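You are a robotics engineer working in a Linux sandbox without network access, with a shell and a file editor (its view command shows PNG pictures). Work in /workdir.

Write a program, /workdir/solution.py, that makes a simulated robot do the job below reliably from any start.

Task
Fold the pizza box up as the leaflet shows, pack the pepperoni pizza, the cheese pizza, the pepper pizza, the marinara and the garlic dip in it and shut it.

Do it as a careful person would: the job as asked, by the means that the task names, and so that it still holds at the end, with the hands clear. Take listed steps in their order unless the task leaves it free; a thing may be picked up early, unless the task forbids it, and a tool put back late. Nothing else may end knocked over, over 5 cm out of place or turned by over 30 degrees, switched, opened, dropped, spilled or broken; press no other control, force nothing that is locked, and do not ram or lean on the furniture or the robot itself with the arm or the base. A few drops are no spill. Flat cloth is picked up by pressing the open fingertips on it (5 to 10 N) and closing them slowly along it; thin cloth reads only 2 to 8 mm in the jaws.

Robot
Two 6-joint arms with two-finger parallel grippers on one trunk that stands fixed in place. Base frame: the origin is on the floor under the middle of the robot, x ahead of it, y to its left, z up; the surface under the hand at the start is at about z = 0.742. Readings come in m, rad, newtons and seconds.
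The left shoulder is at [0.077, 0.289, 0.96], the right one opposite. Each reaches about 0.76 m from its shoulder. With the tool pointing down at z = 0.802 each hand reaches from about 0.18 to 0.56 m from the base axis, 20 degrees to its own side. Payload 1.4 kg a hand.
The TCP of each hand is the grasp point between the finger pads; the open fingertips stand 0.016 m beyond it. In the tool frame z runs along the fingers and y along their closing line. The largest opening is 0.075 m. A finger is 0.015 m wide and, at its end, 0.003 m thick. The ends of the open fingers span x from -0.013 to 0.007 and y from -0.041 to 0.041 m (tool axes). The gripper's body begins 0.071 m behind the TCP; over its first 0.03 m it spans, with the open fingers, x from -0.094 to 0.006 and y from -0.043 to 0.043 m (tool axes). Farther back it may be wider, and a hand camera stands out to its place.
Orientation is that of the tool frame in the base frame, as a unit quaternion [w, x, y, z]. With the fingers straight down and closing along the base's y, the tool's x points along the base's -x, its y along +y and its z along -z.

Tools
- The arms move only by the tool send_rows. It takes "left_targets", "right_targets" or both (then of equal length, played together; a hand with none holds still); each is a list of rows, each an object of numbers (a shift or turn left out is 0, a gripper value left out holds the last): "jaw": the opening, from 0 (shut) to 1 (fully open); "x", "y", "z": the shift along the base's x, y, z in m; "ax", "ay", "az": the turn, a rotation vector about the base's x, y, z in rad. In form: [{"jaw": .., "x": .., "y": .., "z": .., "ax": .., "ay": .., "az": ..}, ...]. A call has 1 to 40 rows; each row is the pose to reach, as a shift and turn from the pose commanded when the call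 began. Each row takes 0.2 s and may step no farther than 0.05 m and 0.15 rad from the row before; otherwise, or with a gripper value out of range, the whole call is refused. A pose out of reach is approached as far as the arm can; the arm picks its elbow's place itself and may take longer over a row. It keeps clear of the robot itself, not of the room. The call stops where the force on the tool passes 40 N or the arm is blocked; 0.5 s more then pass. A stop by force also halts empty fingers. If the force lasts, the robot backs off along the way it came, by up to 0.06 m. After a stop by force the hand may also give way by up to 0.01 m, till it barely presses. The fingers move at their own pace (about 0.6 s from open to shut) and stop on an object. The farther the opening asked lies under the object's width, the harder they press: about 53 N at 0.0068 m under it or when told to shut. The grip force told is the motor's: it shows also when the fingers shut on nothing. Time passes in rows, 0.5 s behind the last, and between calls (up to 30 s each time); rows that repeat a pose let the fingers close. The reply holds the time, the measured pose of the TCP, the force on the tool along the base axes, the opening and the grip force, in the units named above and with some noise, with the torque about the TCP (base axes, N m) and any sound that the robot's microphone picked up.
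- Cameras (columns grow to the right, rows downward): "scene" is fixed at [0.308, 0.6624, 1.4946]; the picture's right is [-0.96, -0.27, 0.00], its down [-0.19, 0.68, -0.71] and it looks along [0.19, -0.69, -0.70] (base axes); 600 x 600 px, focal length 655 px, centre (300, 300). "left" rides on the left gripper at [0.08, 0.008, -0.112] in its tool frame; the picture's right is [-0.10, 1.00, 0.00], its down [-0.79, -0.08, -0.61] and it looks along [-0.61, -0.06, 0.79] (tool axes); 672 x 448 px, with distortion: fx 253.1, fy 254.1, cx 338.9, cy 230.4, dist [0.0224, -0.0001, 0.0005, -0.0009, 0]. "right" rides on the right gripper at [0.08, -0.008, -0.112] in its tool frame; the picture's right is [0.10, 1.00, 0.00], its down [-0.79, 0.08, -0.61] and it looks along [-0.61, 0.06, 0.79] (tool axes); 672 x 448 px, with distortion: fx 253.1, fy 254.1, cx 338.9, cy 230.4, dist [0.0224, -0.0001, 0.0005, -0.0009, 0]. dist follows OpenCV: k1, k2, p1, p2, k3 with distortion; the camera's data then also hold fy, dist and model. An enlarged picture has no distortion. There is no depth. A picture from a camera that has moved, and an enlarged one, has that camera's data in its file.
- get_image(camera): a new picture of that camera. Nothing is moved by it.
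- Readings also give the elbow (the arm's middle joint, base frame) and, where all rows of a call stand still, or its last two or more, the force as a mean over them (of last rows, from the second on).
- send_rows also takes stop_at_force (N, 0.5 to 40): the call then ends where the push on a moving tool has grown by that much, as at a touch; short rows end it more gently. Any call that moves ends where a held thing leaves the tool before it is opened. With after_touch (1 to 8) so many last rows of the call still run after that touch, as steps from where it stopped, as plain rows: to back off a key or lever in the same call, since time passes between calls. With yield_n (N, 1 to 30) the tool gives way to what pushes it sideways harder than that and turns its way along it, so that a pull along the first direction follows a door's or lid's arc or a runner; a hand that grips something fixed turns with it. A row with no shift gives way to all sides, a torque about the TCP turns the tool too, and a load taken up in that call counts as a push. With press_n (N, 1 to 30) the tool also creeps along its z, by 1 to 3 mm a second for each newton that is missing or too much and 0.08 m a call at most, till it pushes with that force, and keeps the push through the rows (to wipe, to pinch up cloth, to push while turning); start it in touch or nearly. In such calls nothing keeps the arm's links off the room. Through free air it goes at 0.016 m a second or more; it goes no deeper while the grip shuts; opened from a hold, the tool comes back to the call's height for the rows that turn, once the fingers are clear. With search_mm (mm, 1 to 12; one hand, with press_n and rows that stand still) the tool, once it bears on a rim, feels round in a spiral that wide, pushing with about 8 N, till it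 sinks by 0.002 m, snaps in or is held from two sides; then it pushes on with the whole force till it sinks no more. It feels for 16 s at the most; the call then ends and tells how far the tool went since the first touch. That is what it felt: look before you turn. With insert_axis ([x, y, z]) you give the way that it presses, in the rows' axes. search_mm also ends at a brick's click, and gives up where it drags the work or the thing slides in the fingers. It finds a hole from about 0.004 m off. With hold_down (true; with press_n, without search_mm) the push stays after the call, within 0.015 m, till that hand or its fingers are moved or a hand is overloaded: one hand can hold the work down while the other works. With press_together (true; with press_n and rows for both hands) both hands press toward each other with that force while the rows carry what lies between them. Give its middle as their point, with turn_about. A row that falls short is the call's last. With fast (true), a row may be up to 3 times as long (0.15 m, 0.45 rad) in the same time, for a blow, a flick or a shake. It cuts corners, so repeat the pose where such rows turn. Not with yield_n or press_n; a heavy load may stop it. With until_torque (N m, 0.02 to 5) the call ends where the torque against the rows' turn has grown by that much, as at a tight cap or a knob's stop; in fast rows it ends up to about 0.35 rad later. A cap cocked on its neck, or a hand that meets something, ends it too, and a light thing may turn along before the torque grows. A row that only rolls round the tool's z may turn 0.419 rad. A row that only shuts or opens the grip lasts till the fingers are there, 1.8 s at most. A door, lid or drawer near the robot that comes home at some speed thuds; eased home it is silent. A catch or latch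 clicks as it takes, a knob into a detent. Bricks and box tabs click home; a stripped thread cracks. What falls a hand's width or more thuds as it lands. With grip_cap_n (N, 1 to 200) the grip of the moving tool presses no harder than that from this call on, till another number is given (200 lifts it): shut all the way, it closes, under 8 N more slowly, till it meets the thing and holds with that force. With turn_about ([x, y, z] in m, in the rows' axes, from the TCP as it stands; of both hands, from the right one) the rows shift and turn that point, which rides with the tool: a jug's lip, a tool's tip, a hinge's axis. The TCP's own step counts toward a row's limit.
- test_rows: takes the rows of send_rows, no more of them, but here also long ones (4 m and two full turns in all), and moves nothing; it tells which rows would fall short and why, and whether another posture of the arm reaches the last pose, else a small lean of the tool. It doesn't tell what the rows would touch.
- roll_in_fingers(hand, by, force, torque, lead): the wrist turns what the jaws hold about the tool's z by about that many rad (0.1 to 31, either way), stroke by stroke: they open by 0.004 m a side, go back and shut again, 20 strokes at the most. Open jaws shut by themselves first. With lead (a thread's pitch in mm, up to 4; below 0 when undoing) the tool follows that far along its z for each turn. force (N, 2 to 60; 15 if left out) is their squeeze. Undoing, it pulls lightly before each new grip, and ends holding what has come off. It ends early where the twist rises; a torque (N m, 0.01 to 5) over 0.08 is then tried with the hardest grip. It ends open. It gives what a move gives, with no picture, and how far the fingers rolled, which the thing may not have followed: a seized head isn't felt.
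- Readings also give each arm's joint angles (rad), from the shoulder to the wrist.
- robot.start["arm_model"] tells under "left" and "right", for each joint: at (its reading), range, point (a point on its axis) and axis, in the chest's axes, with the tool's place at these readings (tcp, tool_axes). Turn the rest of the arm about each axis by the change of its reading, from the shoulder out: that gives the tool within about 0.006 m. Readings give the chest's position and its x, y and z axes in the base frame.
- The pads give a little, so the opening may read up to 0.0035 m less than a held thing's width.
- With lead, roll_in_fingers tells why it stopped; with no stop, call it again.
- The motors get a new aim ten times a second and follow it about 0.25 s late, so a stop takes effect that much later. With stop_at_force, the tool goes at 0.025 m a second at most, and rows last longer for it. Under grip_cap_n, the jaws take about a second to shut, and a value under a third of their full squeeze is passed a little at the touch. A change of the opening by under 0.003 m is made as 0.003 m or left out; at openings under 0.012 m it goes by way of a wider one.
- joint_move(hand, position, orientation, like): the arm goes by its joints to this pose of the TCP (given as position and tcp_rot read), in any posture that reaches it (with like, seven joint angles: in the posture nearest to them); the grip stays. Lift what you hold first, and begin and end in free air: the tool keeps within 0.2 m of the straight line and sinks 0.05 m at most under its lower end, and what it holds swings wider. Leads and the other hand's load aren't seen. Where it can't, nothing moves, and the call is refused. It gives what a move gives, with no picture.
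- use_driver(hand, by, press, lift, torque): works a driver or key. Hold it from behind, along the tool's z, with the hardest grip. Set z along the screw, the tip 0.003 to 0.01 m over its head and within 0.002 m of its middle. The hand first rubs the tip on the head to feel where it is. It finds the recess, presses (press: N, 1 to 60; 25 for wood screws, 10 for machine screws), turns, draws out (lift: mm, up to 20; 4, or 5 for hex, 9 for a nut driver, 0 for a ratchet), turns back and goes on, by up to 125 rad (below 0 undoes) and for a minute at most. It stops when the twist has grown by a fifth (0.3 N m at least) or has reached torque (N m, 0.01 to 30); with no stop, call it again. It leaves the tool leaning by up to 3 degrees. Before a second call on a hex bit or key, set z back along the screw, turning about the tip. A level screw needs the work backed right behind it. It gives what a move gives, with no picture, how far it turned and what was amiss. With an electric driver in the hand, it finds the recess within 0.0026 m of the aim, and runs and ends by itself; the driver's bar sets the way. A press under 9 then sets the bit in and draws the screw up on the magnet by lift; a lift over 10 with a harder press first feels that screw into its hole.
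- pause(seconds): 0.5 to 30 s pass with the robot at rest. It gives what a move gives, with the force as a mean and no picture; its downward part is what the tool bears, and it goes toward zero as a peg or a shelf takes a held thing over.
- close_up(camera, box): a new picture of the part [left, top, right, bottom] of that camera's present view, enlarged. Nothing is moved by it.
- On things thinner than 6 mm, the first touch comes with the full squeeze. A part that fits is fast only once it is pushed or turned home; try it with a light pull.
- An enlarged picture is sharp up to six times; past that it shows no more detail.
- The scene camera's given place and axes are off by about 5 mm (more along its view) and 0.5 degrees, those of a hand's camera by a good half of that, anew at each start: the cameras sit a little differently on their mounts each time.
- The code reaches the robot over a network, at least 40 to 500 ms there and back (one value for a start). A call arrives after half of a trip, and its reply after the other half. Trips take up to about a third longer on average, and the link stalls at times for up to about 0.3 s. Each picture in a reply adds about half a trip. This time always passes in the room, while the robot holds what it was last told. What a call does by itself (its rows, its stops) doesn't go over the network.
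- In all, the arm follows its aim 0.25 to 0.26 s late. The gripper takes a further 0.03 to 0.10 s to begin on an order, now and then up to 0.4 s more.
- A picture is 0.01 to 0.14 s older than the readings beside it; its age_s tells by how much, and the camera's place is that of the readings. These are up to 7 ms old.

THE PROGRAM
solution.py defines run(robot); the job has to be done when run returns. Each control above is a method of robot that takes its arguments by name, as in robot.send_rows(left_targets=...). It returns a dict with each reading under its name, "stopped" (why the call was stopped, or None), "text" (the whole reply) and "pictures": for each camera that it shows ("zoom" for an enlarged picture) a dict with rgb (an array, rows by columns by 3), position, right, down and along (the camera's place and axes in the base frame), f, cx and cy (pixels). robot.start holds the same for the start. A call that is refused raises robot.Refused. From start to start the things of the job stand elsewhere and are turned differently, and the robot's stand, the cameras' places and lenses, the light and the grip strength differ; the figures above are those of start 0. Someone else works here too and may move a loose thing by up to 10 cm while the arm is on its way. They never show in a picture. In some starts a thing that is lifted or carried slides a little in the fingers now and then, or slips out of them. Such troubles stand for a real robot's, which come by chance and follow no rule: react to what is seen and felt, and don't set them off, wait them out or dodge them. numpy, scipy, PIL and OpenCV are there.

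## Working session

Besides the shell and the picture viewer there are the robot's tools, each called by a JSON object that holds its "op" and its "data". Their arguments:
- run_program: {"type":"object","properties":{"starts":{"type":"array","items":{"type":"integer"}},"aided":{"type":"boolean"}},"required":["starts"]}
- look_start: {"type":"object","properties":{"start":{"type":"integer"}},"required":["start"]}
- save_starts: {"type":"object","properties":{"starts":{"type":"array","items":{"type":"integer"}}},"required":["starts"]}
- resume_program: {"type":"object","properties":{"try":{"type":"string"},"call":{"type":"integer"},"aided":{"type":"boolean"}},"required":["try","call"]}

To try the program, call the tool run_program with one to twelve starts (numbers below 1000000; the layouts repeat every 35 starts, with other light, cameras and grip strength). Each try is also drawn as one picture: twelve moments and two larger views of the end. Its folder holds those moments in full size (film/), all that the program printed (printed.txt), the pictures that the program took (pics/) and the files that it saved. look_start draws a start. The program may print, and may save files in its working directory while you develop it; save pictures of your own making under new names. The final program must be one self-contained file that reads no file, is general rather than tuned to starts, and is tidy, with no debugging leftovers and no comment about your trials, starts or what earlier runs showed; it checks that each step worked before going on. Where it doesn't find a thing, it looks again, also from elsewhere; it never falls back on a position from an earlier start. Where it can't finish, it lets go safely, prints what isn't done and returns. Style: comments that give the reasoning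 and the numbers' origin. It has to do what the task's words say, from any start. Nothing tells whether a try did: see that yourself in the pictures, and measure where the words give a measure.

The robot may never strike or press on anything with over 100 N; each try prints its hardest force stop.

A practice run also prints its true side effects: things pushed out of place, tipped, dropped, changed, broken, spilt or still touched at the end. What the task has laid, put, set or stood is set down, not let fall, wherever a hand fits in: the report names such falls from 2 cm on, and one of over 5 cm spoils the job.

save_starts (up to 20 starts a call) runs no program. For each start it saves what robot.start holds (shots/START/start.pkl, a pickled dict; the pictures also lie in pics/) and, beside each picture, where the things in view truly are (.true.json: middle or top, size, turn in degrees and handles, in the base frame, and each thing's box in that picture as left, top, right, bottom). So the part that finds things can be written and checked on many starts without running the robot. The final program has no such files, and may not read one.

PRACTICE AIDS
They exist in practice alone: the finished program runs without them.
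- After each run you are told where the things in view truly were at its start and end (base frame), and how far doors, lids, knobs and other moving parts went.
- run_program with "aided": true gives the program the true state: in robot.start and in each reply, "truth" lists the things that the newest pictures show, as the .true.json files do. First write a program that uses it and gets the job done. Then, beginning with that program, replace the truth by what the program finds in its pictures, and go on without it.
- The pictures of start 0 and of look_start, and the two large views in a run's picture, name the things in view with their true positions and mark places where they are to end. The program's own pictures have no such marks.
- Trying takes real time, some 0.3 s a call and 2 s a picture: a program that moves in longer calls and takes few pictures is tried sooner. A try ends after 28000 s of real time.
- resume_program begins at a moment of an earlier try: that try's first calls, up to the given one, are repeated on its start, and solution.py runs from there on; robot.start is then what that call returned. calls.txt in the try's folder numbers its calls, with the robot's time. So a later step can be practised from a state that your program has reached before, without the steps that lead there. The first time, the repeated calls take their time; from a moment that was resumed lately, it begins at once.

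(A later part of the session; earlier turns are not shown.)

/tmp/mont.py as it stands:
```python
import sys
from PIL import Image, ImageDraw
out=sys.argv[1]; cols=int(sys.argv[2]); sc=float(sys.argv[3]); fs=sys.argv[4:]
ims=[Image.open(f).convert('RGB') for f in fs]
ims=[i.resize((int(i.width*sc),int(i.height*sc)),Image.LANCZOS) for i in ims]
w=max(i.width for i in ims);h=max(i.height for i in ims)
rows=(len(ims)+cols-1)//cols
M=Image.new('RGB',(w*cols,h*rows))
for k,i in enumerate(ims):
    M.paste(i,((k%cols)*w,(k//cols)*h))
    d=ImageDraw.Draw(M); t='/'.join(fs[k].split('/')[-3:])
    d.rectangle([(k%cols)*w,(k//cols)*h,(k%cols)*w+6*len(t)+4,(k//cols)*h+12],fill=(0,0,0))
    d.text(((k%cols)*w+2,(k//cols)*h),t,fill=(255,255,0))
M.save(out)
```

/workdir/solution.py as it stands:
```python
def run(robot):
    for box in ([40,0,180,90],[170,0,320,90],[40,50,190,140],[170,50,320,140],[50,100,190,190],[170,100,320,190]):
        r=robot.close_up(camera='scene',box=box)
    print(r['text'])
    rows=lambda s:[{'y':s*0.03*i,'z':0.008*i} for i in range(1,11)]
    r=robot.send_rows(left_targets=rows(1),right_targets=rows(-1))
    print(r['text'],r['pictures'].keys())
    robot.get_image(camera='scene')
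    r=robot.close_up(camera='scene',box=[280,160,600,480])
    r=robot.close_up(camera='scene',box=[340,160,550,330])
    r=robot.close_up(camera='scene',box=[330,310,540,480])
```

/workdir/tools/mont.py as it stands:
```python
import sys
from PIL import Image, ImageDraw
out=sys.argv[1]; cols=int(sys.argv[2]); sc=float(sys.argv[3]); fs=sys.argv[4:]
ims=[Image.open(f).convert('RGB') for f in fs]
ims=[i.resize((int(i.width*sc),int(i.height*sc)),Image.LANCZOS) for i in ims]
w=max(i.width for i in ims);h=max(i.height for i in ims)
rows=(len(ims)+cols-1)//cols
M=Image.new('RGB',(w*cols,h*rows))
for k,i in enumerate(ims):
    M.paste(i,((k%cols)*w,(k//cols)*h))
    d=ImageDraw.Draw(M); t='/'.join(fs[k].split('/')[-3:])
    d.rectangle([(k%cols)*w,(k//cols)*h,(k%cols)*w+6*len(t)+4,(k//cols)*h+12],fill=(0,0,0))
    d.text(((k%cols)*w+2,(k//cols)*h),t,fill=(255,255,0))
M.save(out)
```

```bash
cd /workdir; mkdir -p src
cat > lib0.py <<'E'
import numpy as np, pickle
from scipy.spatial.transform import Rotation as Rot
np.set_printoptions(precision=4,suppress=True,linewidth=200)
def q2R(q): return Rot.from_quat([q[1],q[2],q[3],q[0]]).as_matrix()
def R2q(R):
    q=Rot.from_matrix(R).as_quat(); return [q[3],q[0],q[1],q[2]]
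def rv(v): return Rot.from_rotvec(v).as_matrix()
def Rz(d): return rv([0,0,np.radians(d)])
def Ry(d): return rv([0,np.radians(d),0])
def Rx(d): return rv([np.radians(d),0,0])
DOWN=np.diag([-1.,1,-1])
class B:
    def __init__(s,robot):
        s.r=robot; s.last=robot.start
        s.cmd={h:s.meas(h) for h in('left','right')}
    def meas(s,h): return np.array(s.last[h+'_position']),q2R(s.last[h+'_tcp_rot'])
    def move(s,step=.03,hold=0,**kw):
        tg={h:kw.pop(h) for h in('left','right') if h in kw}
        n=1
        for h,(p,R,j) in tg.items():
            p0,R0=s.cmd[h]
            n=max(n,int(np.ceil(np.linalg.norm(np.array(p)-p0)/step)),int(np.ceil(Rot.from_matrix(R@R0.T).magnitude()/.12)))
        a={}
        for h,(p,R,j) in tg.items():
            p0,R0=s.cmd[h]; d=np.array(p)-p0; w=Rot.from_matrix(R@R0.T).as_rotvec()
            rows=[]
            for i in list(range(1,n+1))+[n]*hold:
                r=dict(zip(('x','y','z','ax','ay','az'),map(float,np.r_[d,w]*i/n)))
                if j is not None: r['jaw']=j
                rows.append(r)
            a[h+'_targets']=rows; s.cmd[h]=(np.array(p,float),R)
        s.last=s.r.send_rows(**a,**kw)
        if s.last['stopped'] or 'out of reach' in s.last['text']: print('!!',s.last['text'])
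        return s.last
    def show(s,h,t=''):
        p,R=s.meas(h);p0,R0=s.cmd[h]
        print(t,h,'cmd',p0,'err mm',((p-p0)*1000).round(1),'deg',np.degrees(Rot.from_matrix(R@R0.T).as_rotvec()).round(1),'F',s.last[h+'_ft_force'],'gap',s.last[h+'_finger_gap'],s.last[h+'_finger_force'])
    def zoom(s,P,half):
        c=s.r.start['pictures']['scene']; d=np.array(P)-c['position']; w=d@c['along']
        u=c['f']*(d@c['right'])/w+c['cx'];v=c['f']*(d@c['down'])/w+c['cy'];h=max(50,half*c['f']/w)
        u=np.clip(u,h,600-h);v=np.clip(v,h,600-h)
        return s.r.close_up(camera='scene',box=[int(u-h),int(v-h),int(u-h)+int(2*h),int(v-h)+int(2*h)])
E
cat lib0.py > solution.py; cat >> solution.py <<'E'
def run(robot):
    b=B(robot)
    print([t['name'] for t in robot.start['truth']] if isinstance(robot.start['truth'],list) else robot.start['truth'])
    c=robot.start['pictures']['scene']
    P=np.array([.36,.42,.92])
    d=P+[0,0,.05]-c['position'];d/=np.linalg.norm(d)
    # tool y along the view, then tool x
    z=np.array([0,0,-1.]);z-=d*(z@d);z/=np.linalg.norm(z)
    y=-d;R=np.c_[np.cross(y,z),y,z]
    for roll,j in((0,1),(90,1),(90,0),(-90,0),(-90,1)):
        Rr=R@Rz(roll)
        if roll==-90 and j==0: b.move(left=(P,R,j))
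        b.move(left=(P,Rr,j),hold=3); b.show('left')
        r=b.zoom(P-z*.03,.06); r=b.zoom(P-z*.1,.17)
        if roll==90: r=robot.get_image(camera='left')
    print(r.keys(),r['text']); print(b.last.keys()); print(b.last.get('truth'))
E
```

```text
(no output)
```

{"op": "run_program", "data": {"starts": [14], "aided": true}}

```text
start 14: the program ran to its end; ended at 19 s after 18 calls; force stops 0; side effects: none; picture: runs/003_start14/film.png
truly, at the start (base frame, m): pizza box middle [0.374, -0.145, 0.749], turned -76.0 degrees; pepperoni pizza middle [0.571, 0.135, 0.764], turned -86.0 degrees; pizza box inside top [0.376, -0.145, 0.75], turned -76.0 degrees; cheese pizza middle [0.497, 0.131, 0.764], turned -85.0 degrees; pepper pizza middle [0.423, 0.128, 0.764], turned -88.0 degrees; marinara middle [0.349, 0.164, 0.766], turned -87.0 degrees; garlic dip middle [0.353, 0.084, 0.766], turned -87.0 degrees; pizza box left front ear middle [0.247, -0.057, 0.749], turned to -0.0 degrees (shut 90.0, open 0.0); pizza box left side middle [0.347, -0.032, 0.749], turned to 0.0 degrees (shut 90.0, open 0.0); orange t-shirt middle [0.348, 0.369, 0.774], its own corners (two of the hem, then the upper outer ends) [[0.373, 0.315, 0.753], [0.325, 0.339, 0.749], [0.381, 0.38, 0.748], [0.202, 0.361, 0.754]], the middle of its top edge [0.308, 0.407, 0.749], 20% lying open; pizza box front wall middle [0.276, -0.17, 0.749], turned to -0.0 degrees (shut 90.0, open 0.0); pizza box wall top middle [0.249, -0.176, 0.749], turned to -0.0 degrees (shut 90.0, open 0.0); pizza box inner wall middle [0.222, -0.183, 0.749], turned to 0.0 degrees (shut 90.0, open 0.0); wooden serving board middle [0.456, 0.129, 0.751], turned -87.0 degrees; pizza box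 left back ear middle [0.445, -0.009, 0.749], turned to 0.0 degrees (shut 90.0, open 0.0); pizza box back wall middle [0.473, -0.121, 0.749], turned to -0.0 degrees (shut 90.0, open 0.0)
truly, at the end (base frame, m): pizza box middle [0.374, -0.145, 0.749], turned -76.0 degrees; pepperoni pizza middle [0.571, 0.135, 0.764], turned -86.0 degrees; pizza box inside top [0.376, -0.145, 0.75], turned -76.0 degrees; cheese pizza middle [0.497, 0.131, 0.764], turned -85.0 degrees; pepper pizza middle [0.423, 0.128, 0.764], turned -88.0 degrees; marinara middle [0.349, 0.164, 0.766], turned -87.0 degrees; garlic dip middle [0.353, 0.084, 0.766], turned -87.0 degrees; orange t-shirt middle [0.348, 0.369, 0.774], its own corners (two of the hem, then the upper outer ends) [[0.373, 0.315, 0.753], [0.325, 0.339, 0.749], [0.381, 0.38, 0.748], [0.202, 0.361, 0.754]], the middle of its top edge [0.308, 0.407, 0.749], 20% lying open; pizza box left front ear middle [0.247, -0.057, 0.749], turned to -0.0 degrees (shut 90.0, open 0.0); pizza box left side middle [0.347, -0.032, 0.749], turned to 0.0 degrees (shut 90.0, open 0.0); pizza box front wall middle [0.276, -0.17, 0.749], turned to -0.0 degrees (shut 90.0, open 0.0); pizza box wall top middle [0.249, -0.176, 0.749], turned to -0.0 degrees (shut 90.0, open 0.0); crayons middle [0.545, 0.369, 0.757], turned -81.0 degrees; pizza box inner wall middle [0.222, -0.183, 0.749], turned to 0.0 degrees (shut 90.0, open 0.0); pizza box left back ear middle [0.445, -0.009, 0.749], turned to 0.0 degrees (shut 90.0, open 0.0); yo-yo middle [0.56, 0.264, 0.763], turned -87.0 degrees
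truly, parts that move: pizza box left front ear turns from 90 (shut) to 0 (open) degrees: -0 at the start, -0 to -0 on the way, -0 at the end; pizza box left side turns from 90 (shut) to 0 (open) degrees: 0 at the start, 0 to 0 on the way, 0 at the end; pizza box front wall turns from 90 (shut) to 0 (open) degrees: -0 at the start, -0 to -0 on the way, -0 at the end; pizza box wall top turns from 90 (shut) to 0 (open) degrees: -0 at the start, -0 to -0 on the way, -0 at the end; pizza box inner wall turns from 90 (shut) to 0 (open) degrees: 0 at the start, 0 to 0 on the way, 0 at the end; pizza box left back ear turns from 90 (shut) to 0 (open) degrees: 0 at the start, 0 to 0 on the way, 0 at the end; pizza box back wall turns from 90 (shut) to 0 (open) degrees: -0 at the start, -0 to -0 on the way, -0 at the end
: 'pizza box inside', 'top': [0.376, -0.145, 0.75], 'size': [0.156, 0.116], 'yaw': -76.0}, {'name': 'cheese pizza', 'centre': [0.497, 0.131, 0.764], 'size': [0.086, 0.042, 0.019], 'yaw': -85.0, 'tilt': 0, 'foot_top_z': [0.755, 0.774]}, {'name': 'pepper pizza', 'centre': [0.423, 0.128, 0.764], 'size': [0.086, 0.042, 0.019], 'yaw': -88.0, 'tilt': 0, 'foot_top_z': [0.755, 0.774]}, {'name': 'marinara', 'centre': [0.349, 0.164, 0.766], 'size': [0.045, 0.045, 0.021], 'yaw': -87.0, 'tilt': 0, 'foot_top_z': [0.755, 0.776]}, {'name': 'garlic dip', 'centre': [0.353, 0.084, 0.766], 'size': [0.045, 0.045, 0.021], 'yaw': -87.0, 'tilt': 0, 'foot_top_z': [0.755, 0.776]}, {'name': 'orange t-shirt', 'centre': [0.348, 0.369, 0.774], 'corners': [[0.481, 0.382, 0.776], [0.307, 0.482, 0.75], [0.2, 0.349, 0.755], [0.387, 0.247, 0.753]], 'top_z': 0.828, 'own_corners': [[0.373, 0.315, 0.753], [0.325, 0.339, 0.749], [0.381, 0.38, 0.748], [0.202, 0.361, 0.754]], 'lies_open': 0.2, 'neck':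 [0.308, 0.407, 0.749]}, {'name': 'pizza box left front ear', 'centre': [0.247, -0.057, 0.749], 'handles': [[0.228, -0.072, 0.749]], 'moves': 'turns', 'axis': [-0.24, 0.97, 0.0], 'pivot': [0.275, -0.049, 0.749], 'now': -0.0, 'shut_open': [90.0, 0.0]}, {'name': 'pizza box left side', 'centre': [0.347, -0.032, 0.749], 'moves': 'turns', 'axis': [0.97, 0.24, 0.0], 'pivot': [0.353, -0.056, 0.749], 'now': 0.0, 'shut_open': [90.0, 0.0]}, {'name': 'pizza box front wall', 'centre': [0.276, -0.17, 0.749], 'moves': 'turns', 'axis': [-0.24, 0.97, 0.0], 'pivot': [0.3, -0.164, 0.749], 'now': -0.0, 'shut_open': [90.0, 0.0]}, {'name': 'pizza box wall top', 'centre': [0.249, -0.176, 0.749], 'moves': 'turns', 'axis': [-0.24, 0.97, 0.0], 'pivot': [0.253, -0.175, 0.749], 'now': -0.0, 'shut_open': [90.0, 0.0]}, {'name': 'crayons', 'centre': [0.545, 0.369, 0.757], 'size': [0.092, 0.04, 0.02], 'yaw': -81.0, 'tilt': 0, 'foot_top_z': [0.747, 0.767]}, {'name': 'pizza box inner wall', 'centre': [0.222, -0.183, 0.749], 'handles': [[0.207, -0.187, 0.749]], 'moves': 'turns', 'axis': [-0.24, 0.97, 0.0], 'pivot': [0.246, -0.177, 0.749], 'now': 0.0, 'shut_open': [90.0, 0.0]}, {'name': 'pizza box left back ear', 'centre': [0.445, -0.009, 0.749], 'handles': [[0.467, -0.013, 0.749]], 'moves': 'turns', 'axis': [0.24, -0.97, 0.0], 'pivot': [0.418, -0.014, 0.749], 'now': 0.0, 'shut_open': [90.0, 0.0]}, {'name': 'yo-yo', 'centre': [0.56, 0.264, 0.763], 'size': [0.054, 0.054, 0.032], 'yaw': -87.0, 'tilt': 0, 'foot_top_z': [0.747, 0.779]}]
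```

```bash
cd /workdir; cut -c1-400 runs/003_start14/printed.txt; ls runs/003_start14/pics/*.png | xargs -n1 basename | tr '\n' ' '; python3 tools/mont.py v/m.png 4 0.75 runs/003_start14/pics/0*zoom.png runs/003_start14/pics/0{07,11}_left.png
```

```text
['pizza box', 'pepperoni pizza', 'pizza box inside', 'cheese pizza', 'pepper pizza', 'marinara', 'garlic dip', 'pizza box left front ear', 'pizza box left side', 'orange t-shirt', 'pizza box front wall', 'pizza box wall top', 'pizza box inner wall', 'wooden serving board', 'pizza box left back ear', 'pizza box back wall']
 left cmd [0.36 0.42 0.92] err mm [-2.2 -3.4  0.8] deg [-0.4 -0.1 -0.1] F [-1.7, 0.4, 1.0] gap 0.075 0.0
 left cmd [0.36 0.42 0.92] err mm [ 0.1 -0.4 -2.1] deg [-0.1  0.4  0.8] F [2.0, 0.1, -0.7] gap 0.075 0.2
 left cmd [0.36 0.42 0.92] err mm [-0.3 -0.6 -2.2] deg [-0.1  0.5  0.5] F [0.2, -0.7, -0.2] gap 0.0 40.4
 left cmd [0.36 0.42 0.92] err mm [ 2.8 -0.8 -2.2] deg [-0.2  0.6 -0.7] F [0.9, 0.1, 0.3] gap 0.0 40.4
 left cmd [0.36 0.42 0.92] err mm [ 2.8 -0.9 -2.2] deg [-0.2  0.6 -0.7] F [1.3, 0.2, 0.7] gap 0.075 0.1
dict_keys(['stopped', 'text', '1.83 times; it has an f, cx and cy of its own', 'truth', 'pictures']) 1.83 times; it has an f, cx and cy of its own
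dict_keys(['stopped', 'text', 'time', 'left_position', 'left_tcp_rot', 'left_ft_force', 'left_mean force', 'left_moment', 'left_finger_gap', 'left_finger_force', 'left_joint angles', 'left_elbow', 'right_position', 'right_tcp_rot', 'right_ft_force', 'right_mean force', 'right_moment', 'right_finger_gap', 'right_finger_force', 'right_joint angles', 'right_elbow', "left joints allow a turn about the
[{'name': 'pizza box', 'centre': [0.374, -0.145, 0.749], 'size': [0.183, 0.153, 0.003], 'yaw': -76.0, 'tilt': 0, 'foot_top_z': [0.747, 0.75]}, {'name': 'pepperoni pizza', 'centre': [0.571, 0.135, 0.764], 'size': [0.086, 0.042, 0.019], 'yaw': -86.0, 'tilt': 0, 'foot_top_z': [0.755, 0.774]}, {'name': 'pizza box inside', 'top': [0.376, -0.145, 0.75], 'size': [0.156, 0.116], 'yaw': -76.0}, {'name': 'c
000_left.png 000_right.png 000_scene.png 002_zoom.png 003_zoom.png 006_zoom.png 007_zoom.png 008_left.png 010_zoom.png 011_zoom.png 012_left.png 016_zoom.png 017_zoom.png 020_zoom.png 021_zoom.png Traceback (most recent call last):
  File "/workdir/tools/mont.py", line 4, in <module>
    ims=[Image.open(f).convert('RGB') for f in fs]
         ~~~~~~~~~~^^^
    fp = builtins.open(filename, "rb")
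FileNotFoundError: [Errno 2] No such file or directory: 'runs/003_start14/pics/007_left.png'
```

View /workdir/v/m.png

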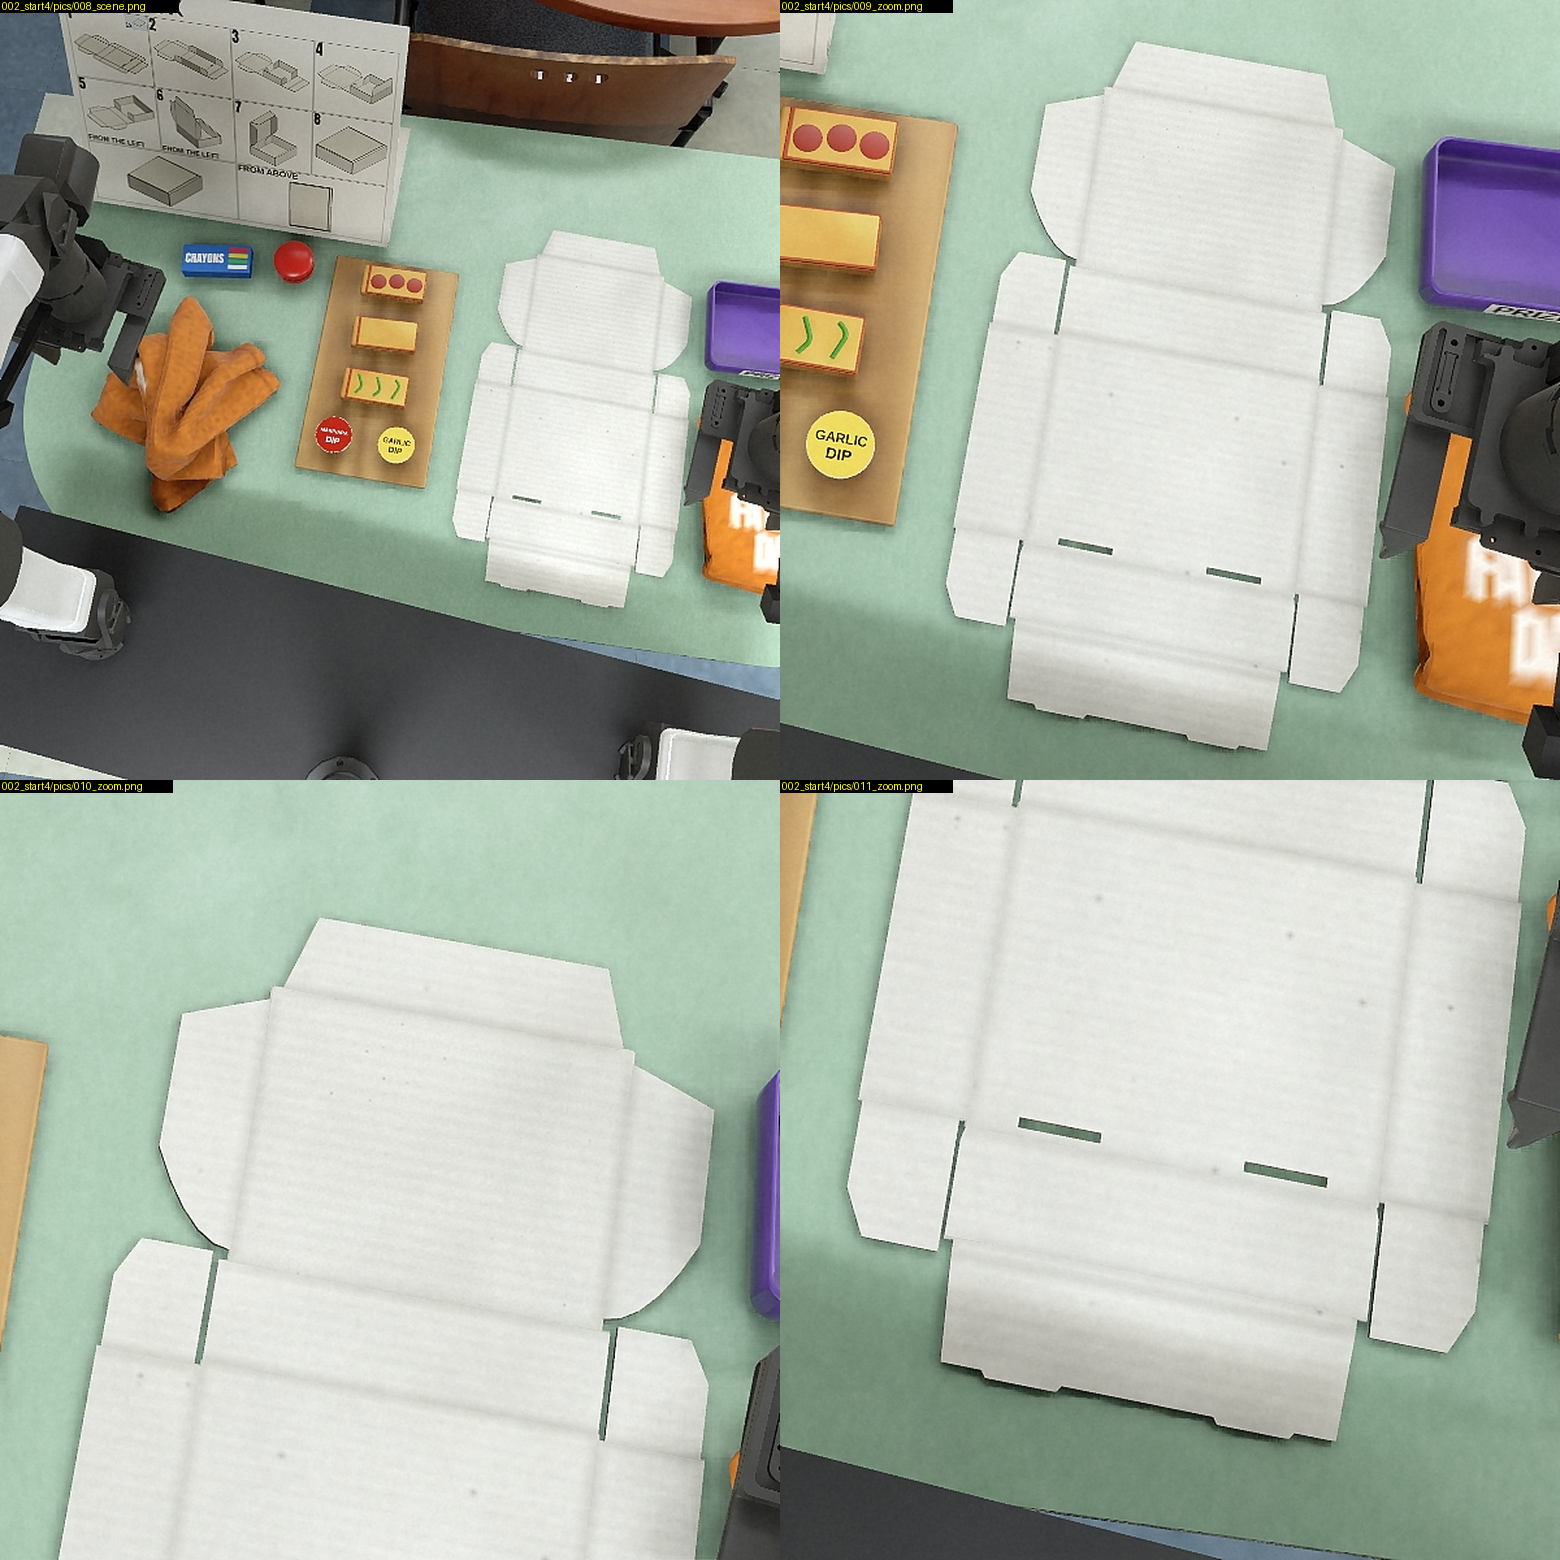

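```bash
cd /workdir; rm v/m.png; sed -i 's/^out=sys.argv\[1\];/import os\nif os.path.exists(sys.argv[1]): os.remove(sys.argv[1])\nout=sys.argv[1];/' tools/mont.py; python3 tools/mont.py v/m.png 3 0.85 runs/003_start14/pics/0{02,03,06,10,11,20,21}_zoom.png runs/003_start14/pics/0{08,12}_left.png; cat runs/003_start14/pics/00{2,3}_zoom.json
```

```text
{"position": [0.231, 0.9267, 1.2136], "right": [-0.9687, -0.2484, 0.0], "down": [-0.0998, 0.3892, -0.9157], "along": [0.2275, -0.887, -0.4018], "f": 2990.0, "cx": 300.0, "cy": 160.3, "age_s": 0.064}{"position": [0.231, 0.9267, 1.2136], "right": [-0.9687, -0.2484, 0.0], "down": [-0.0998, 0.3892, -0.9157], "along": [0.2275, -0.887, -0.4018], "f": 1057.4, "cx": 300.0, "cy": 373.2, "age_s": 0.06}
```

View /workdir/v/m.png

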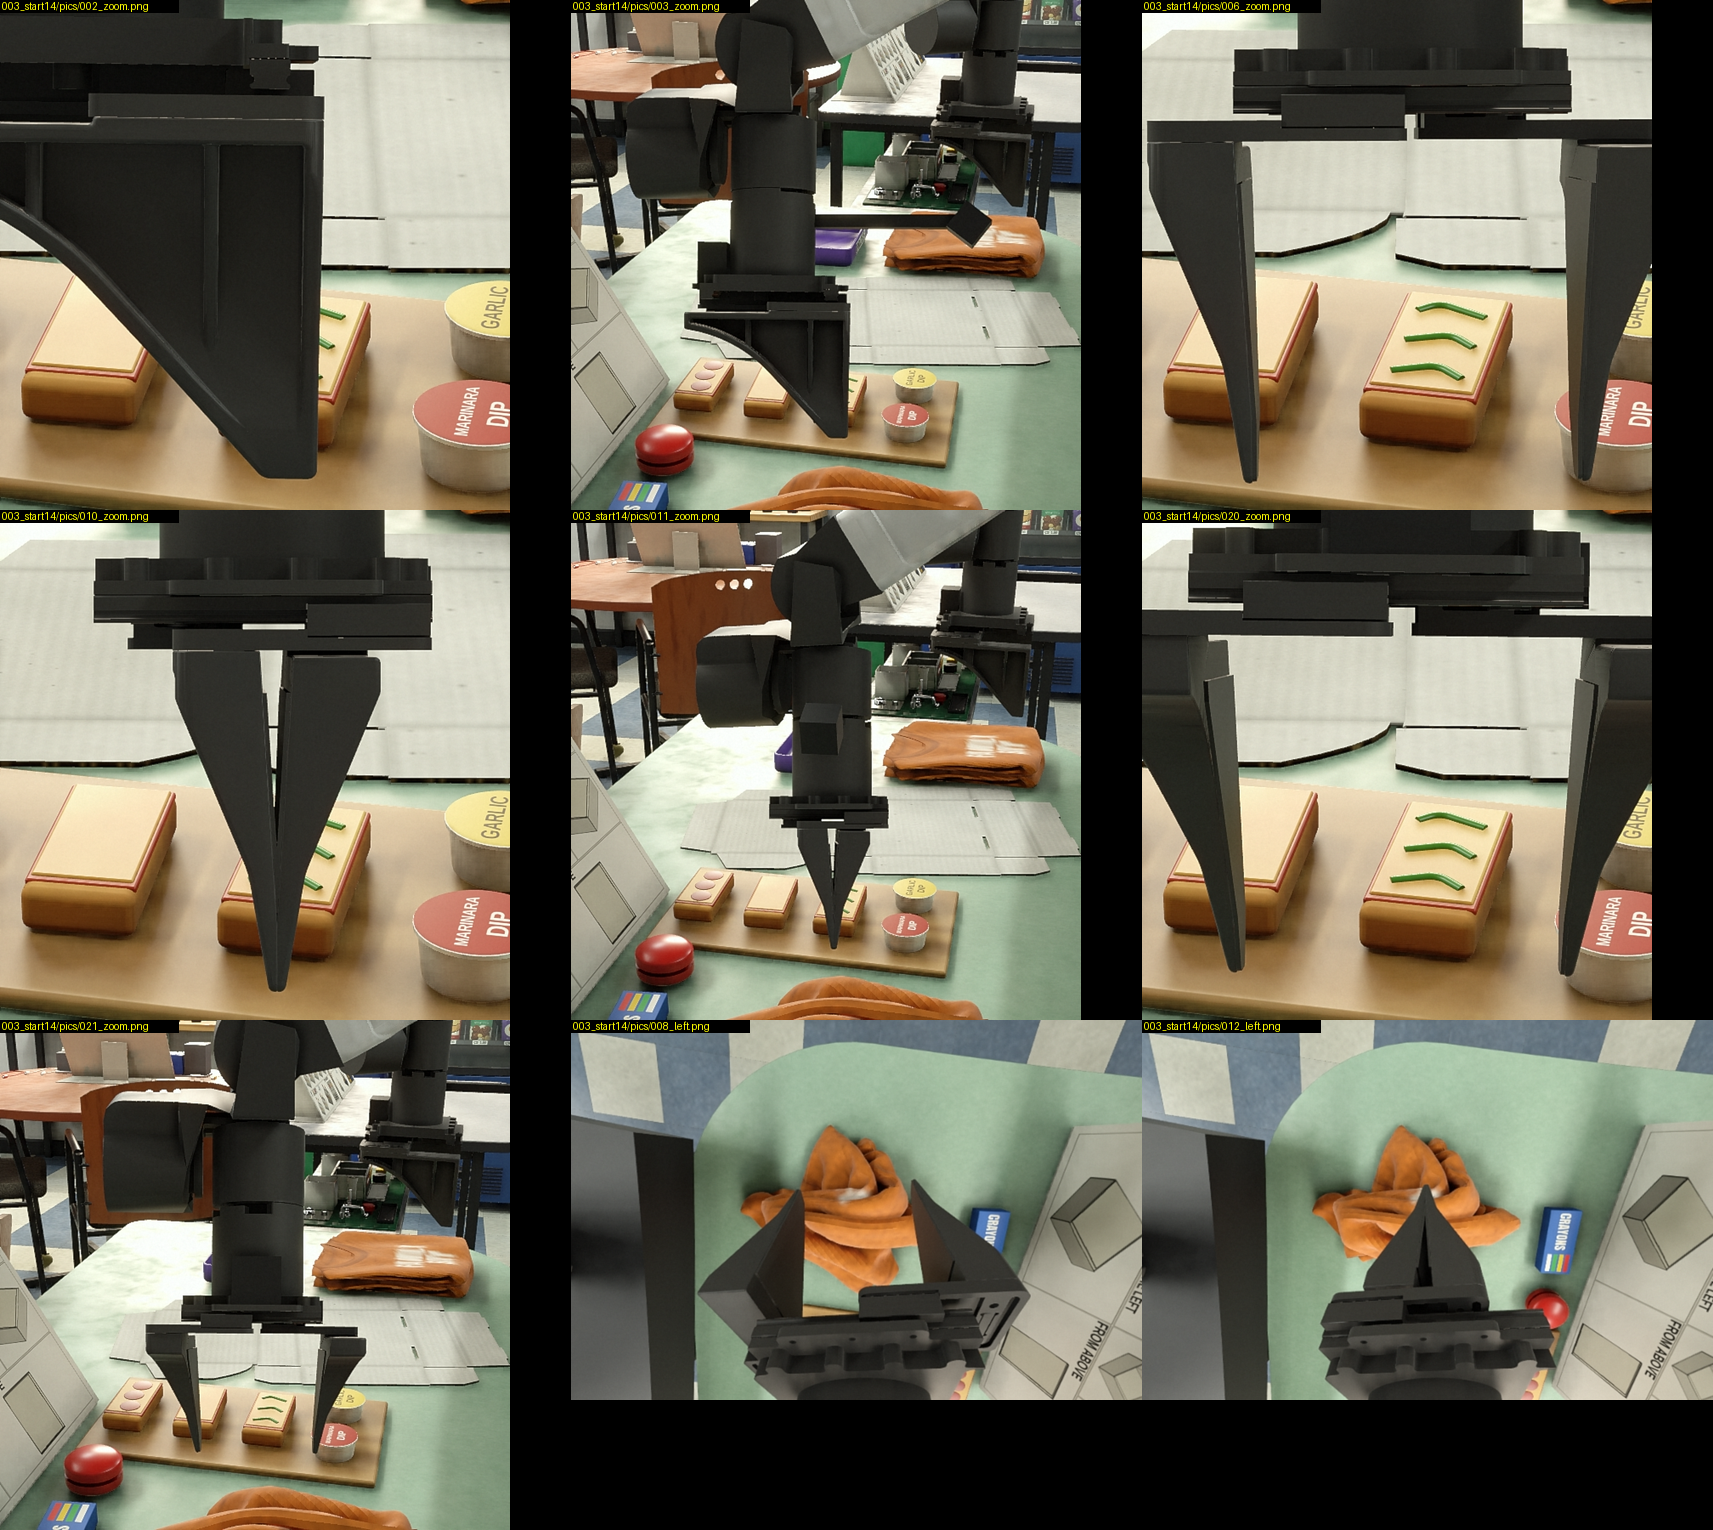

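```bash
cd /workdir
cat >> lib0.py <<'E'
    def truth(s,t='',pic=False):
        r=s.r.get_image(camera='scene') if pic else s.last
        T={x['name'].replace('pizza box ',''):x for x in r['truth']}
        b=T.get('pizza box',{})
        print(t,'TRUTH',s.last['time'],b.get('centre'),b.get('yaw'),b.get('tilt'),{k:v['now'] for k,v in T.items() if v.get('now')})
        return T
import sys
class Tee:
    pass
_log=open('log.txt','w')
def print(*a):
    _log.write(' '.join(map(str,a))+'\n');_log.flush()
E
cat lib0.py > solution.py; cat >> solution.py <<'E'
def run(robot):
    b=B(robot)
    T=b.truth()
    c=np.array(T['pizza box']['centre'])-[0,0,.0015];Rb=Rz(T['pizza box']['yaw']+90)
    def tip(x,y,z,R,j):
        R=Rb@R@DOWN
        return (c+Rb@[x/1e3,y/1e3,z/1e3]-R@[0,0,.016],R,j)
    RL=Rx(-25)
    b.move(left=tip(0,20,100,RL,0),right=tip(0,-160,100,Rx(30),0),hold=2)
    b.move(left=tip(0,20,25,RL,0),right=tip(0,-160,25,Rx(30),0),hold=2)
    robot.get_image(camera='left');robot.get_image(camera='right');b.truth(pic=True)
    for z in (15,10,5,0,-5,-10,-15):
        b.move(left=tip(0,20,z,RL,0),right=tip(0,-160,z+5,Rx(30),0),hold=2);b.show('left');b.show('right')
    b.zoom(c+Rb@[0,-.1,0],.12);b.truth(pic=True)
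    for y in range(-155,-115,5):
        b.move(right=tip(0,y,-8,Rx(30),0),step=.003);b.show('right');b.truth()
    b.zoom(c+Rb@[0,-.1,0],.12);b.truth(pic=True)
    for y,z in ((-120,0),(-120,10),(-115,20),(-105,25),(-95,25)):
        b.move(right=tip(0,y,z,Rx(30),0),step=.003);b.show('right');b.truth()
    b.zoom(c+Rb@[0,-.1,0],.12);b.truth(pic=True)
E
```

```text
(no output)
```

{"op": "run_program", "data": {"starts": [10], "aided": true}}

```text
start 10: the program ran to its end; ended at 29 s after 31 calls; force stops 0; side effects: pz box is still touched; picture: runs/004_start10/film.png
truly, at the start (base frame, m): pizza box middle [0.381, -0.158, 0.737], turned -94.0 degrees; pepperoni pizza middle [0.582, 0.08, 0.753], turned -96.0 degrees; pizza box inside top [0.383, -0.158, 0.738], turned -94.0 degrees; cheese pizza middle [0.509, 0.088, 0.753], turned -94.0 degrees; pepper pizza middle [0.435, 0.096, 0.753], turned -97.0 degrees; marinara middle [0.368, 0.144, 0.754], turned -96.0 degrees; garlic dip middle [0.359, 0.065, 0.754], turned -96.0 degrees; orange t-shirt middle [0.399, 0.347, 0.762], its own corners (two of the hem, then the upper outer ends) [[0.416, 0.289, 0.741], [0.373, 0.32, 0.737], [0.434, 0.352, 0.736], [0.254, 0.362, 0.742]], the middle of its top edge [0.366, 0.391, 0.737], 20% lying open; pizza box left front ear middle [0.286, -0.036, 0.737], turned to -0.0 degrees (shut 90.0, open 0.0); pizza box wall top middle [0.252, -0.15, 0.737], turned to -0.0 degrees (shut 90.0, open 0.0); pizza box front wall middle [0.28, -0.152, 0.737], turned to -0.0 degrees (shut 90.0, open 0.0); pizza box inner wall middle [0.225, -0.148, 0.737], turned to 0.0 degrees (shut 90.0, open 0.0); wooden serving board middle [0.468, 0.093,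 0.739], turned -96.0 degrees; pizza box left side middle [0.388, -0.042, 0.737], turned to 0.0 degrees (shut 90.0, open 0.0); pizza box right front ear middle [0.271, -0.268, 0.737], turned to -0.0 degrees (shut 90.0, open 0.0); yo-yo middle [0.592, 0.209, 0.751], turned -96.0 degrees
truly, at the end (base frame, m): pizza box middle [0.381, -0.162, 0.737], turned -93.0 degrees; pepperoni pizza middle [0.582, 0.08, 0.753], turned -96.0 degrees; pizza box inside top [0.383, -0.162, 0.738], turned -93.0 degrees; cheese pizza middle [0.509, 0.088, 0.753], turned -94.0 degrees; pepper pizza middle [0.435, 0.096, 0.753], turned -97.0 degrees; marinara middle [0.368, 0.144, 0.754], turned -96.0 degrees; garlic dip middle [0.359, 0.065, 0.754], turned -96.0 degrees; pizza box right side middle [0.374, -0.278, 0.737], turned to -0.0 degrees (shut 90.0, open 0.0); pizza box left side middle [0.388, -0.046, 0.737], turned to 0.0 degrees (shut 90.0, open 0.0); pizza box back wall middle [0.482, -0.168, 0.737], turned to 0.0 degrees (shut 90.0, open 0.0); pizza box right back ear middle [0.475, -0.284, 0.737], turned to 0.0 degrees (shut 90.0, open 0.0); pizza box right front ear middle [0.272, -0.272, 0.737], turned to 0.0 degrees (shut 90.0, open 0.0); pizza box front wall middle [0.28, -0.156, 0.737], turned to 0.0 degrees (shut 90.0, open 0.0); pizza box left back ear middle [0.489, -0.053, 0.737], turned to 0.0 degrees (shut 90.0, open 0.0); pizza box left front ear middle [0.286, -0.04, 0.737], turned to 0.0 degrees (shut 90.0, open 0.0); pizza box wall top middle [0.252, -0.154, 0.737], turned to -0.0 degrees (shut 90.0, open 0.0)
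truly, parts that move: pizza box left front ear turns from 90 (shut) to 0 (open) degrees: -0 at the start, -0 to -0 on the way, 0 at the end; pizza box wall top turns from 90 (shut) to 0 (open) degrees: -0 at the start, -0 to -0 on the way, -0 at the end; pizza box front wall turns from 90 (shut) to 0 (open) degrees: -0 at the start, -0 to -0 on the way, 0 at the end; pizza box inner wall turns from 90 (shut) to 0 (open) degrees: 0 at the start, 0 to 0 on the way, 0 at the end; pizza box left side turns from 90 (shut) to 0 (open) degrees: 0 at the start, 0 to 0 on the way, 0 at the end; pizza box right front ear turns from 90 (shut) to 0 (open) degrees: -0 at the start, -0 to -0 on the way, 0 at the end; pizza box right side turns from 90 (shut) to 0 (open) degrees: 0 at the start, 0 to 0 on the way, -0 at the end; pizza box back wall turns from 90 (shut) to 0 (open) degrees: -0 at the start, -0 to -0 on the way, 0 at the end
```

```bash
cd /workdir; d=$(ls -d runs/* | tail -1); cat $d/log.txt;  python3 tools/mont.py v/m.png 3 0.85 $d/pics/*zoom.png $(ls $d/pics/*left.png | tail -1) $(ls $d/pics/*right.png | tail -1)
```

```text
 TRUTH 0.0 [0.381, -0.158, 0.737] -94.0 0 {}
 TRUTH 5.0 [0.381, -0.158, 0.737] -94.0 0 {}
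 left cmd [ 0.3829 -0.1313  0.765 ] err mm [4.2 0.8 7.1] deg [-0.1 -1.   0.2] F [0.4, -1.1, 0.5] gap 0.0 40.7
 right cmd [ 0.3693 -0.3256  0.7694] err mm [ 4.4  2.9 11.3] deg [ 1.1 -0.8 -0.2] F [-0.7, -0.1, 3.1] gap 0.0 40.8
 left cmd [ 0.3829 -0.1313  0.76  ] err mm [4.2 0.8 8.5] deg [-0.1 -1.1  0.1] F [0.6, -0.2, 1.8] gap 0.0 39.7
 right cmd [ 0.3693 -0.3256  0.7644] err mm [ 4.9  4.5 13.2] deg [ 1.7 -0.8 -0.4] F [-0.1, 1.0, 3.6] gap 0.0 40.8
 left cmd [ 0.3829 -0.1313  0.755 ] err mm [4.  0.9 7.5] deg [-0.1 -1.   0.2] F [0.4, 0.2, 0.7] gap 0.0 41.0
 right cmd [ 0.3693 -0.3256  0.7594] err mm [ 5.3  5.9 14.4] deg [ 2.4 -1.  -0.5] F [0.2, 0.6, 4.7] gap 0.0 39.8
 left cmd [ 0.3829 -0.1313  0.75  ] err mm [3.8 0.9 8.5] deg [-0.1 -1.   0.2] F [0.4, -0.1, 0.1] gap 0.0 40.8
 right cmd [ 0.3693 -0.3256  0.7544] err mm [ 5.6  7.1 15.1] deg [ 2.9 -1.  -0.6] F [-0.2, 0.5, 4.1] gap 0.0 40.3
 left cmd [ 0.3829 -0.1313  0.745 ] err mm [ 3.6  0.8 12.7] deg [-0.1 -1.   0.2] F [-1.3, 1.5, 2.8] gap 0.0 41.1
 right cmd [ 0.3693 -0.3256  0.7494] err mm [ 6.   7.9 15. ] deg [ 3.  -0.9 -0.6] F [0.6, 0.9, 3.7] gap 0.0 40.8
 left cmd [ 0.3829 -0.1313  0.74  ] err mm [ 3.6 -0.5 17.1] deg [-0.8 -0.7  0.1] F [-1.8, 2.8, 4.0] gap 0.0 40.2
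 right cmd [ 0.3693 -0.3256  0.7444] err mm [ 5.8  7.5 18.7] deg [ 3.  -0.9 -0.7] F [0.5, 0.3, 6.7] gap 0.0 40.6
 left cmd [ 0.3829 -0.1313  0.735 ] err mm [ 3.8 -2.9 21.9] deg [-1.3 -0.6  0. ] F [-1.6, 3.2, 4.6] gap 0.0 40.9
 right cmd [ 0.3693 -0.3256  0.7394] err mm [ 5.9  7.7 21.7] deg [ 3.1 -0.7 -0.9] F [0.7, 1.3, 7.5] gap 0.0 40.6
 TRUTH 13.7 [0.381, -0.162, 0.737] -93.0 0 {}
 right cmd [ 0.3696 -0.3206  0.7414] err mm [ 5.9  5.  18.6] deg [ 3.1 -0.6 -1.3] F [0.8, -0.7, 7.0] gap 0.0 40.4
 TRUTH 15.0 [0.381, -0.162, 0.737] -93.0 0 {}
 right cmd [ 0.37   -0.3156  0.7414] err mm [ 5.6  3.7 16.2] deg [ 2.9 -0.7 -1.2] F [0.9, -0.3, 5.8] gap 0.0 40.6
 TRUTH 15.9 [0.381, -0.162, 0.737] -93.0 0 {}
 right cmd [ 0.3703 -0.3106  0.7414] err mm [ 5.5  2.7 14.2] deg [ 2.5 -0.7 -0.9] F [0.4, -0.2, 5.0] gap 0.0 41.4
 TRUTH 16.9 [0.381, -0.162, 0.737] -93.0 0 {}
 right cmd [ 0.3707 -0.3056  0.7414] err mm [ 5.2  2.1 12. ] deg [ 2.2 -0.7 -0.7] F [0.7, -0.4, 3.9] gap 0.0 40.0
 TRUTH 17.9 [0.381, -0.162, 0.737] -93.0 0 {}
 right cmd [ 0.371  -0.3007  0.7414] err mm [ 4.9  1.3 10. ] deg [ 1.9 -0.7 -0.7] F [0.6, 0.3, 4.5] gap 0.0 40.7
 TRUTH 18.9 [0.381, -0.162, 0.737] -93.0 0 {}
 right cmd [ 0.3714 -0.2957  0.7414] err mm [4.8 0.9 8.2] deg [ 1.7 -0.7 -0.3] F [1.5, 0.2, 2.7] gap 0.0 40.3
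 TRUTH 19.9 [0.381, -0.162, 0.737] -93.0 0 {}
 right cmd [ 0.3717 -0.2907  0.7414] err mm [ 4.6 -1.   7.8] deg [ 1.6 -0.8 -0.8] F [2.0, -1.7, 3.6] gap 0.0 40.5
 TRUTH 20.9 [0.381, -0.162, 0.737] -93.0 0 {}
 right cmd [ 0.3721 -0.2857  0.7414] err mm [ 4.3 -2.7  7.8] deg [ 1.4 -0.7 -0.8] F [0.9, -3.2, 5.9] gap 0.0 41.0
 TRUTH 21.9 [0.381, -0.162, 0.737] -93.0 0 {}
 TRUTH 21.9 [0.381, -0.162, 0.737] -93.0 0 {}
 right cmd [ 0.3721 -0.2857  0.7494] err mm [2.7 0.5 1.1] deg [ 1.5 -0.3 -0.5] F [1.2, -0.7, 1.0] gap 0.0 40.8
 TRUTH 23.4 [0.381, -0.162, 0.737] -93.0 0 {}
 right cmd [ 0.3721 -0.2857  0.7594] err mm [ 0.8  0.8 -2.3] deg [ 1.   0.  -0.3] F [0.6, 0.0, -0.1] gap 0.0 41.0
 TRUTH 24.7 [0.381, -0.162, 0.737] -93.0 0 {}
 right cmd [ 0.3724 -0.2807  0.7694] err mm [ 0.4 -0.6 -2.2] deg [ 0.9 -0.3  0. ] F [1.3, 0.0, -0.9] gap 0.0 40.6
 TRUTH 26.1 [0.381, -0.162, 0.737] -93.0 0 {}
 right cmd [ 0.3731 -0.2707  0.7744] err mm [-0.4 -0.9 -2.5] deg [0.9 0.1 0.1] F [1.6, -1.7, -0.9] gap 0.0 40.7
 TRUTH 27.5 [0.381, -0.162, 0.737] -93.0 0 {}
 right cmd [ 0.3738 -0.2607  0.7744] err mm [-0.8 -1.4 -2.1] deg [0.9 0.4 0.1] F [1.4, -0.6, 0.6] gap 0.0 40.2
 TRUTH 28.9 [0.381, -0.162, 0.737] -93.0 0 {}
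 TRUTH 28.9 [0.381, -0.162, 0.737] -93.0 0 {}
```

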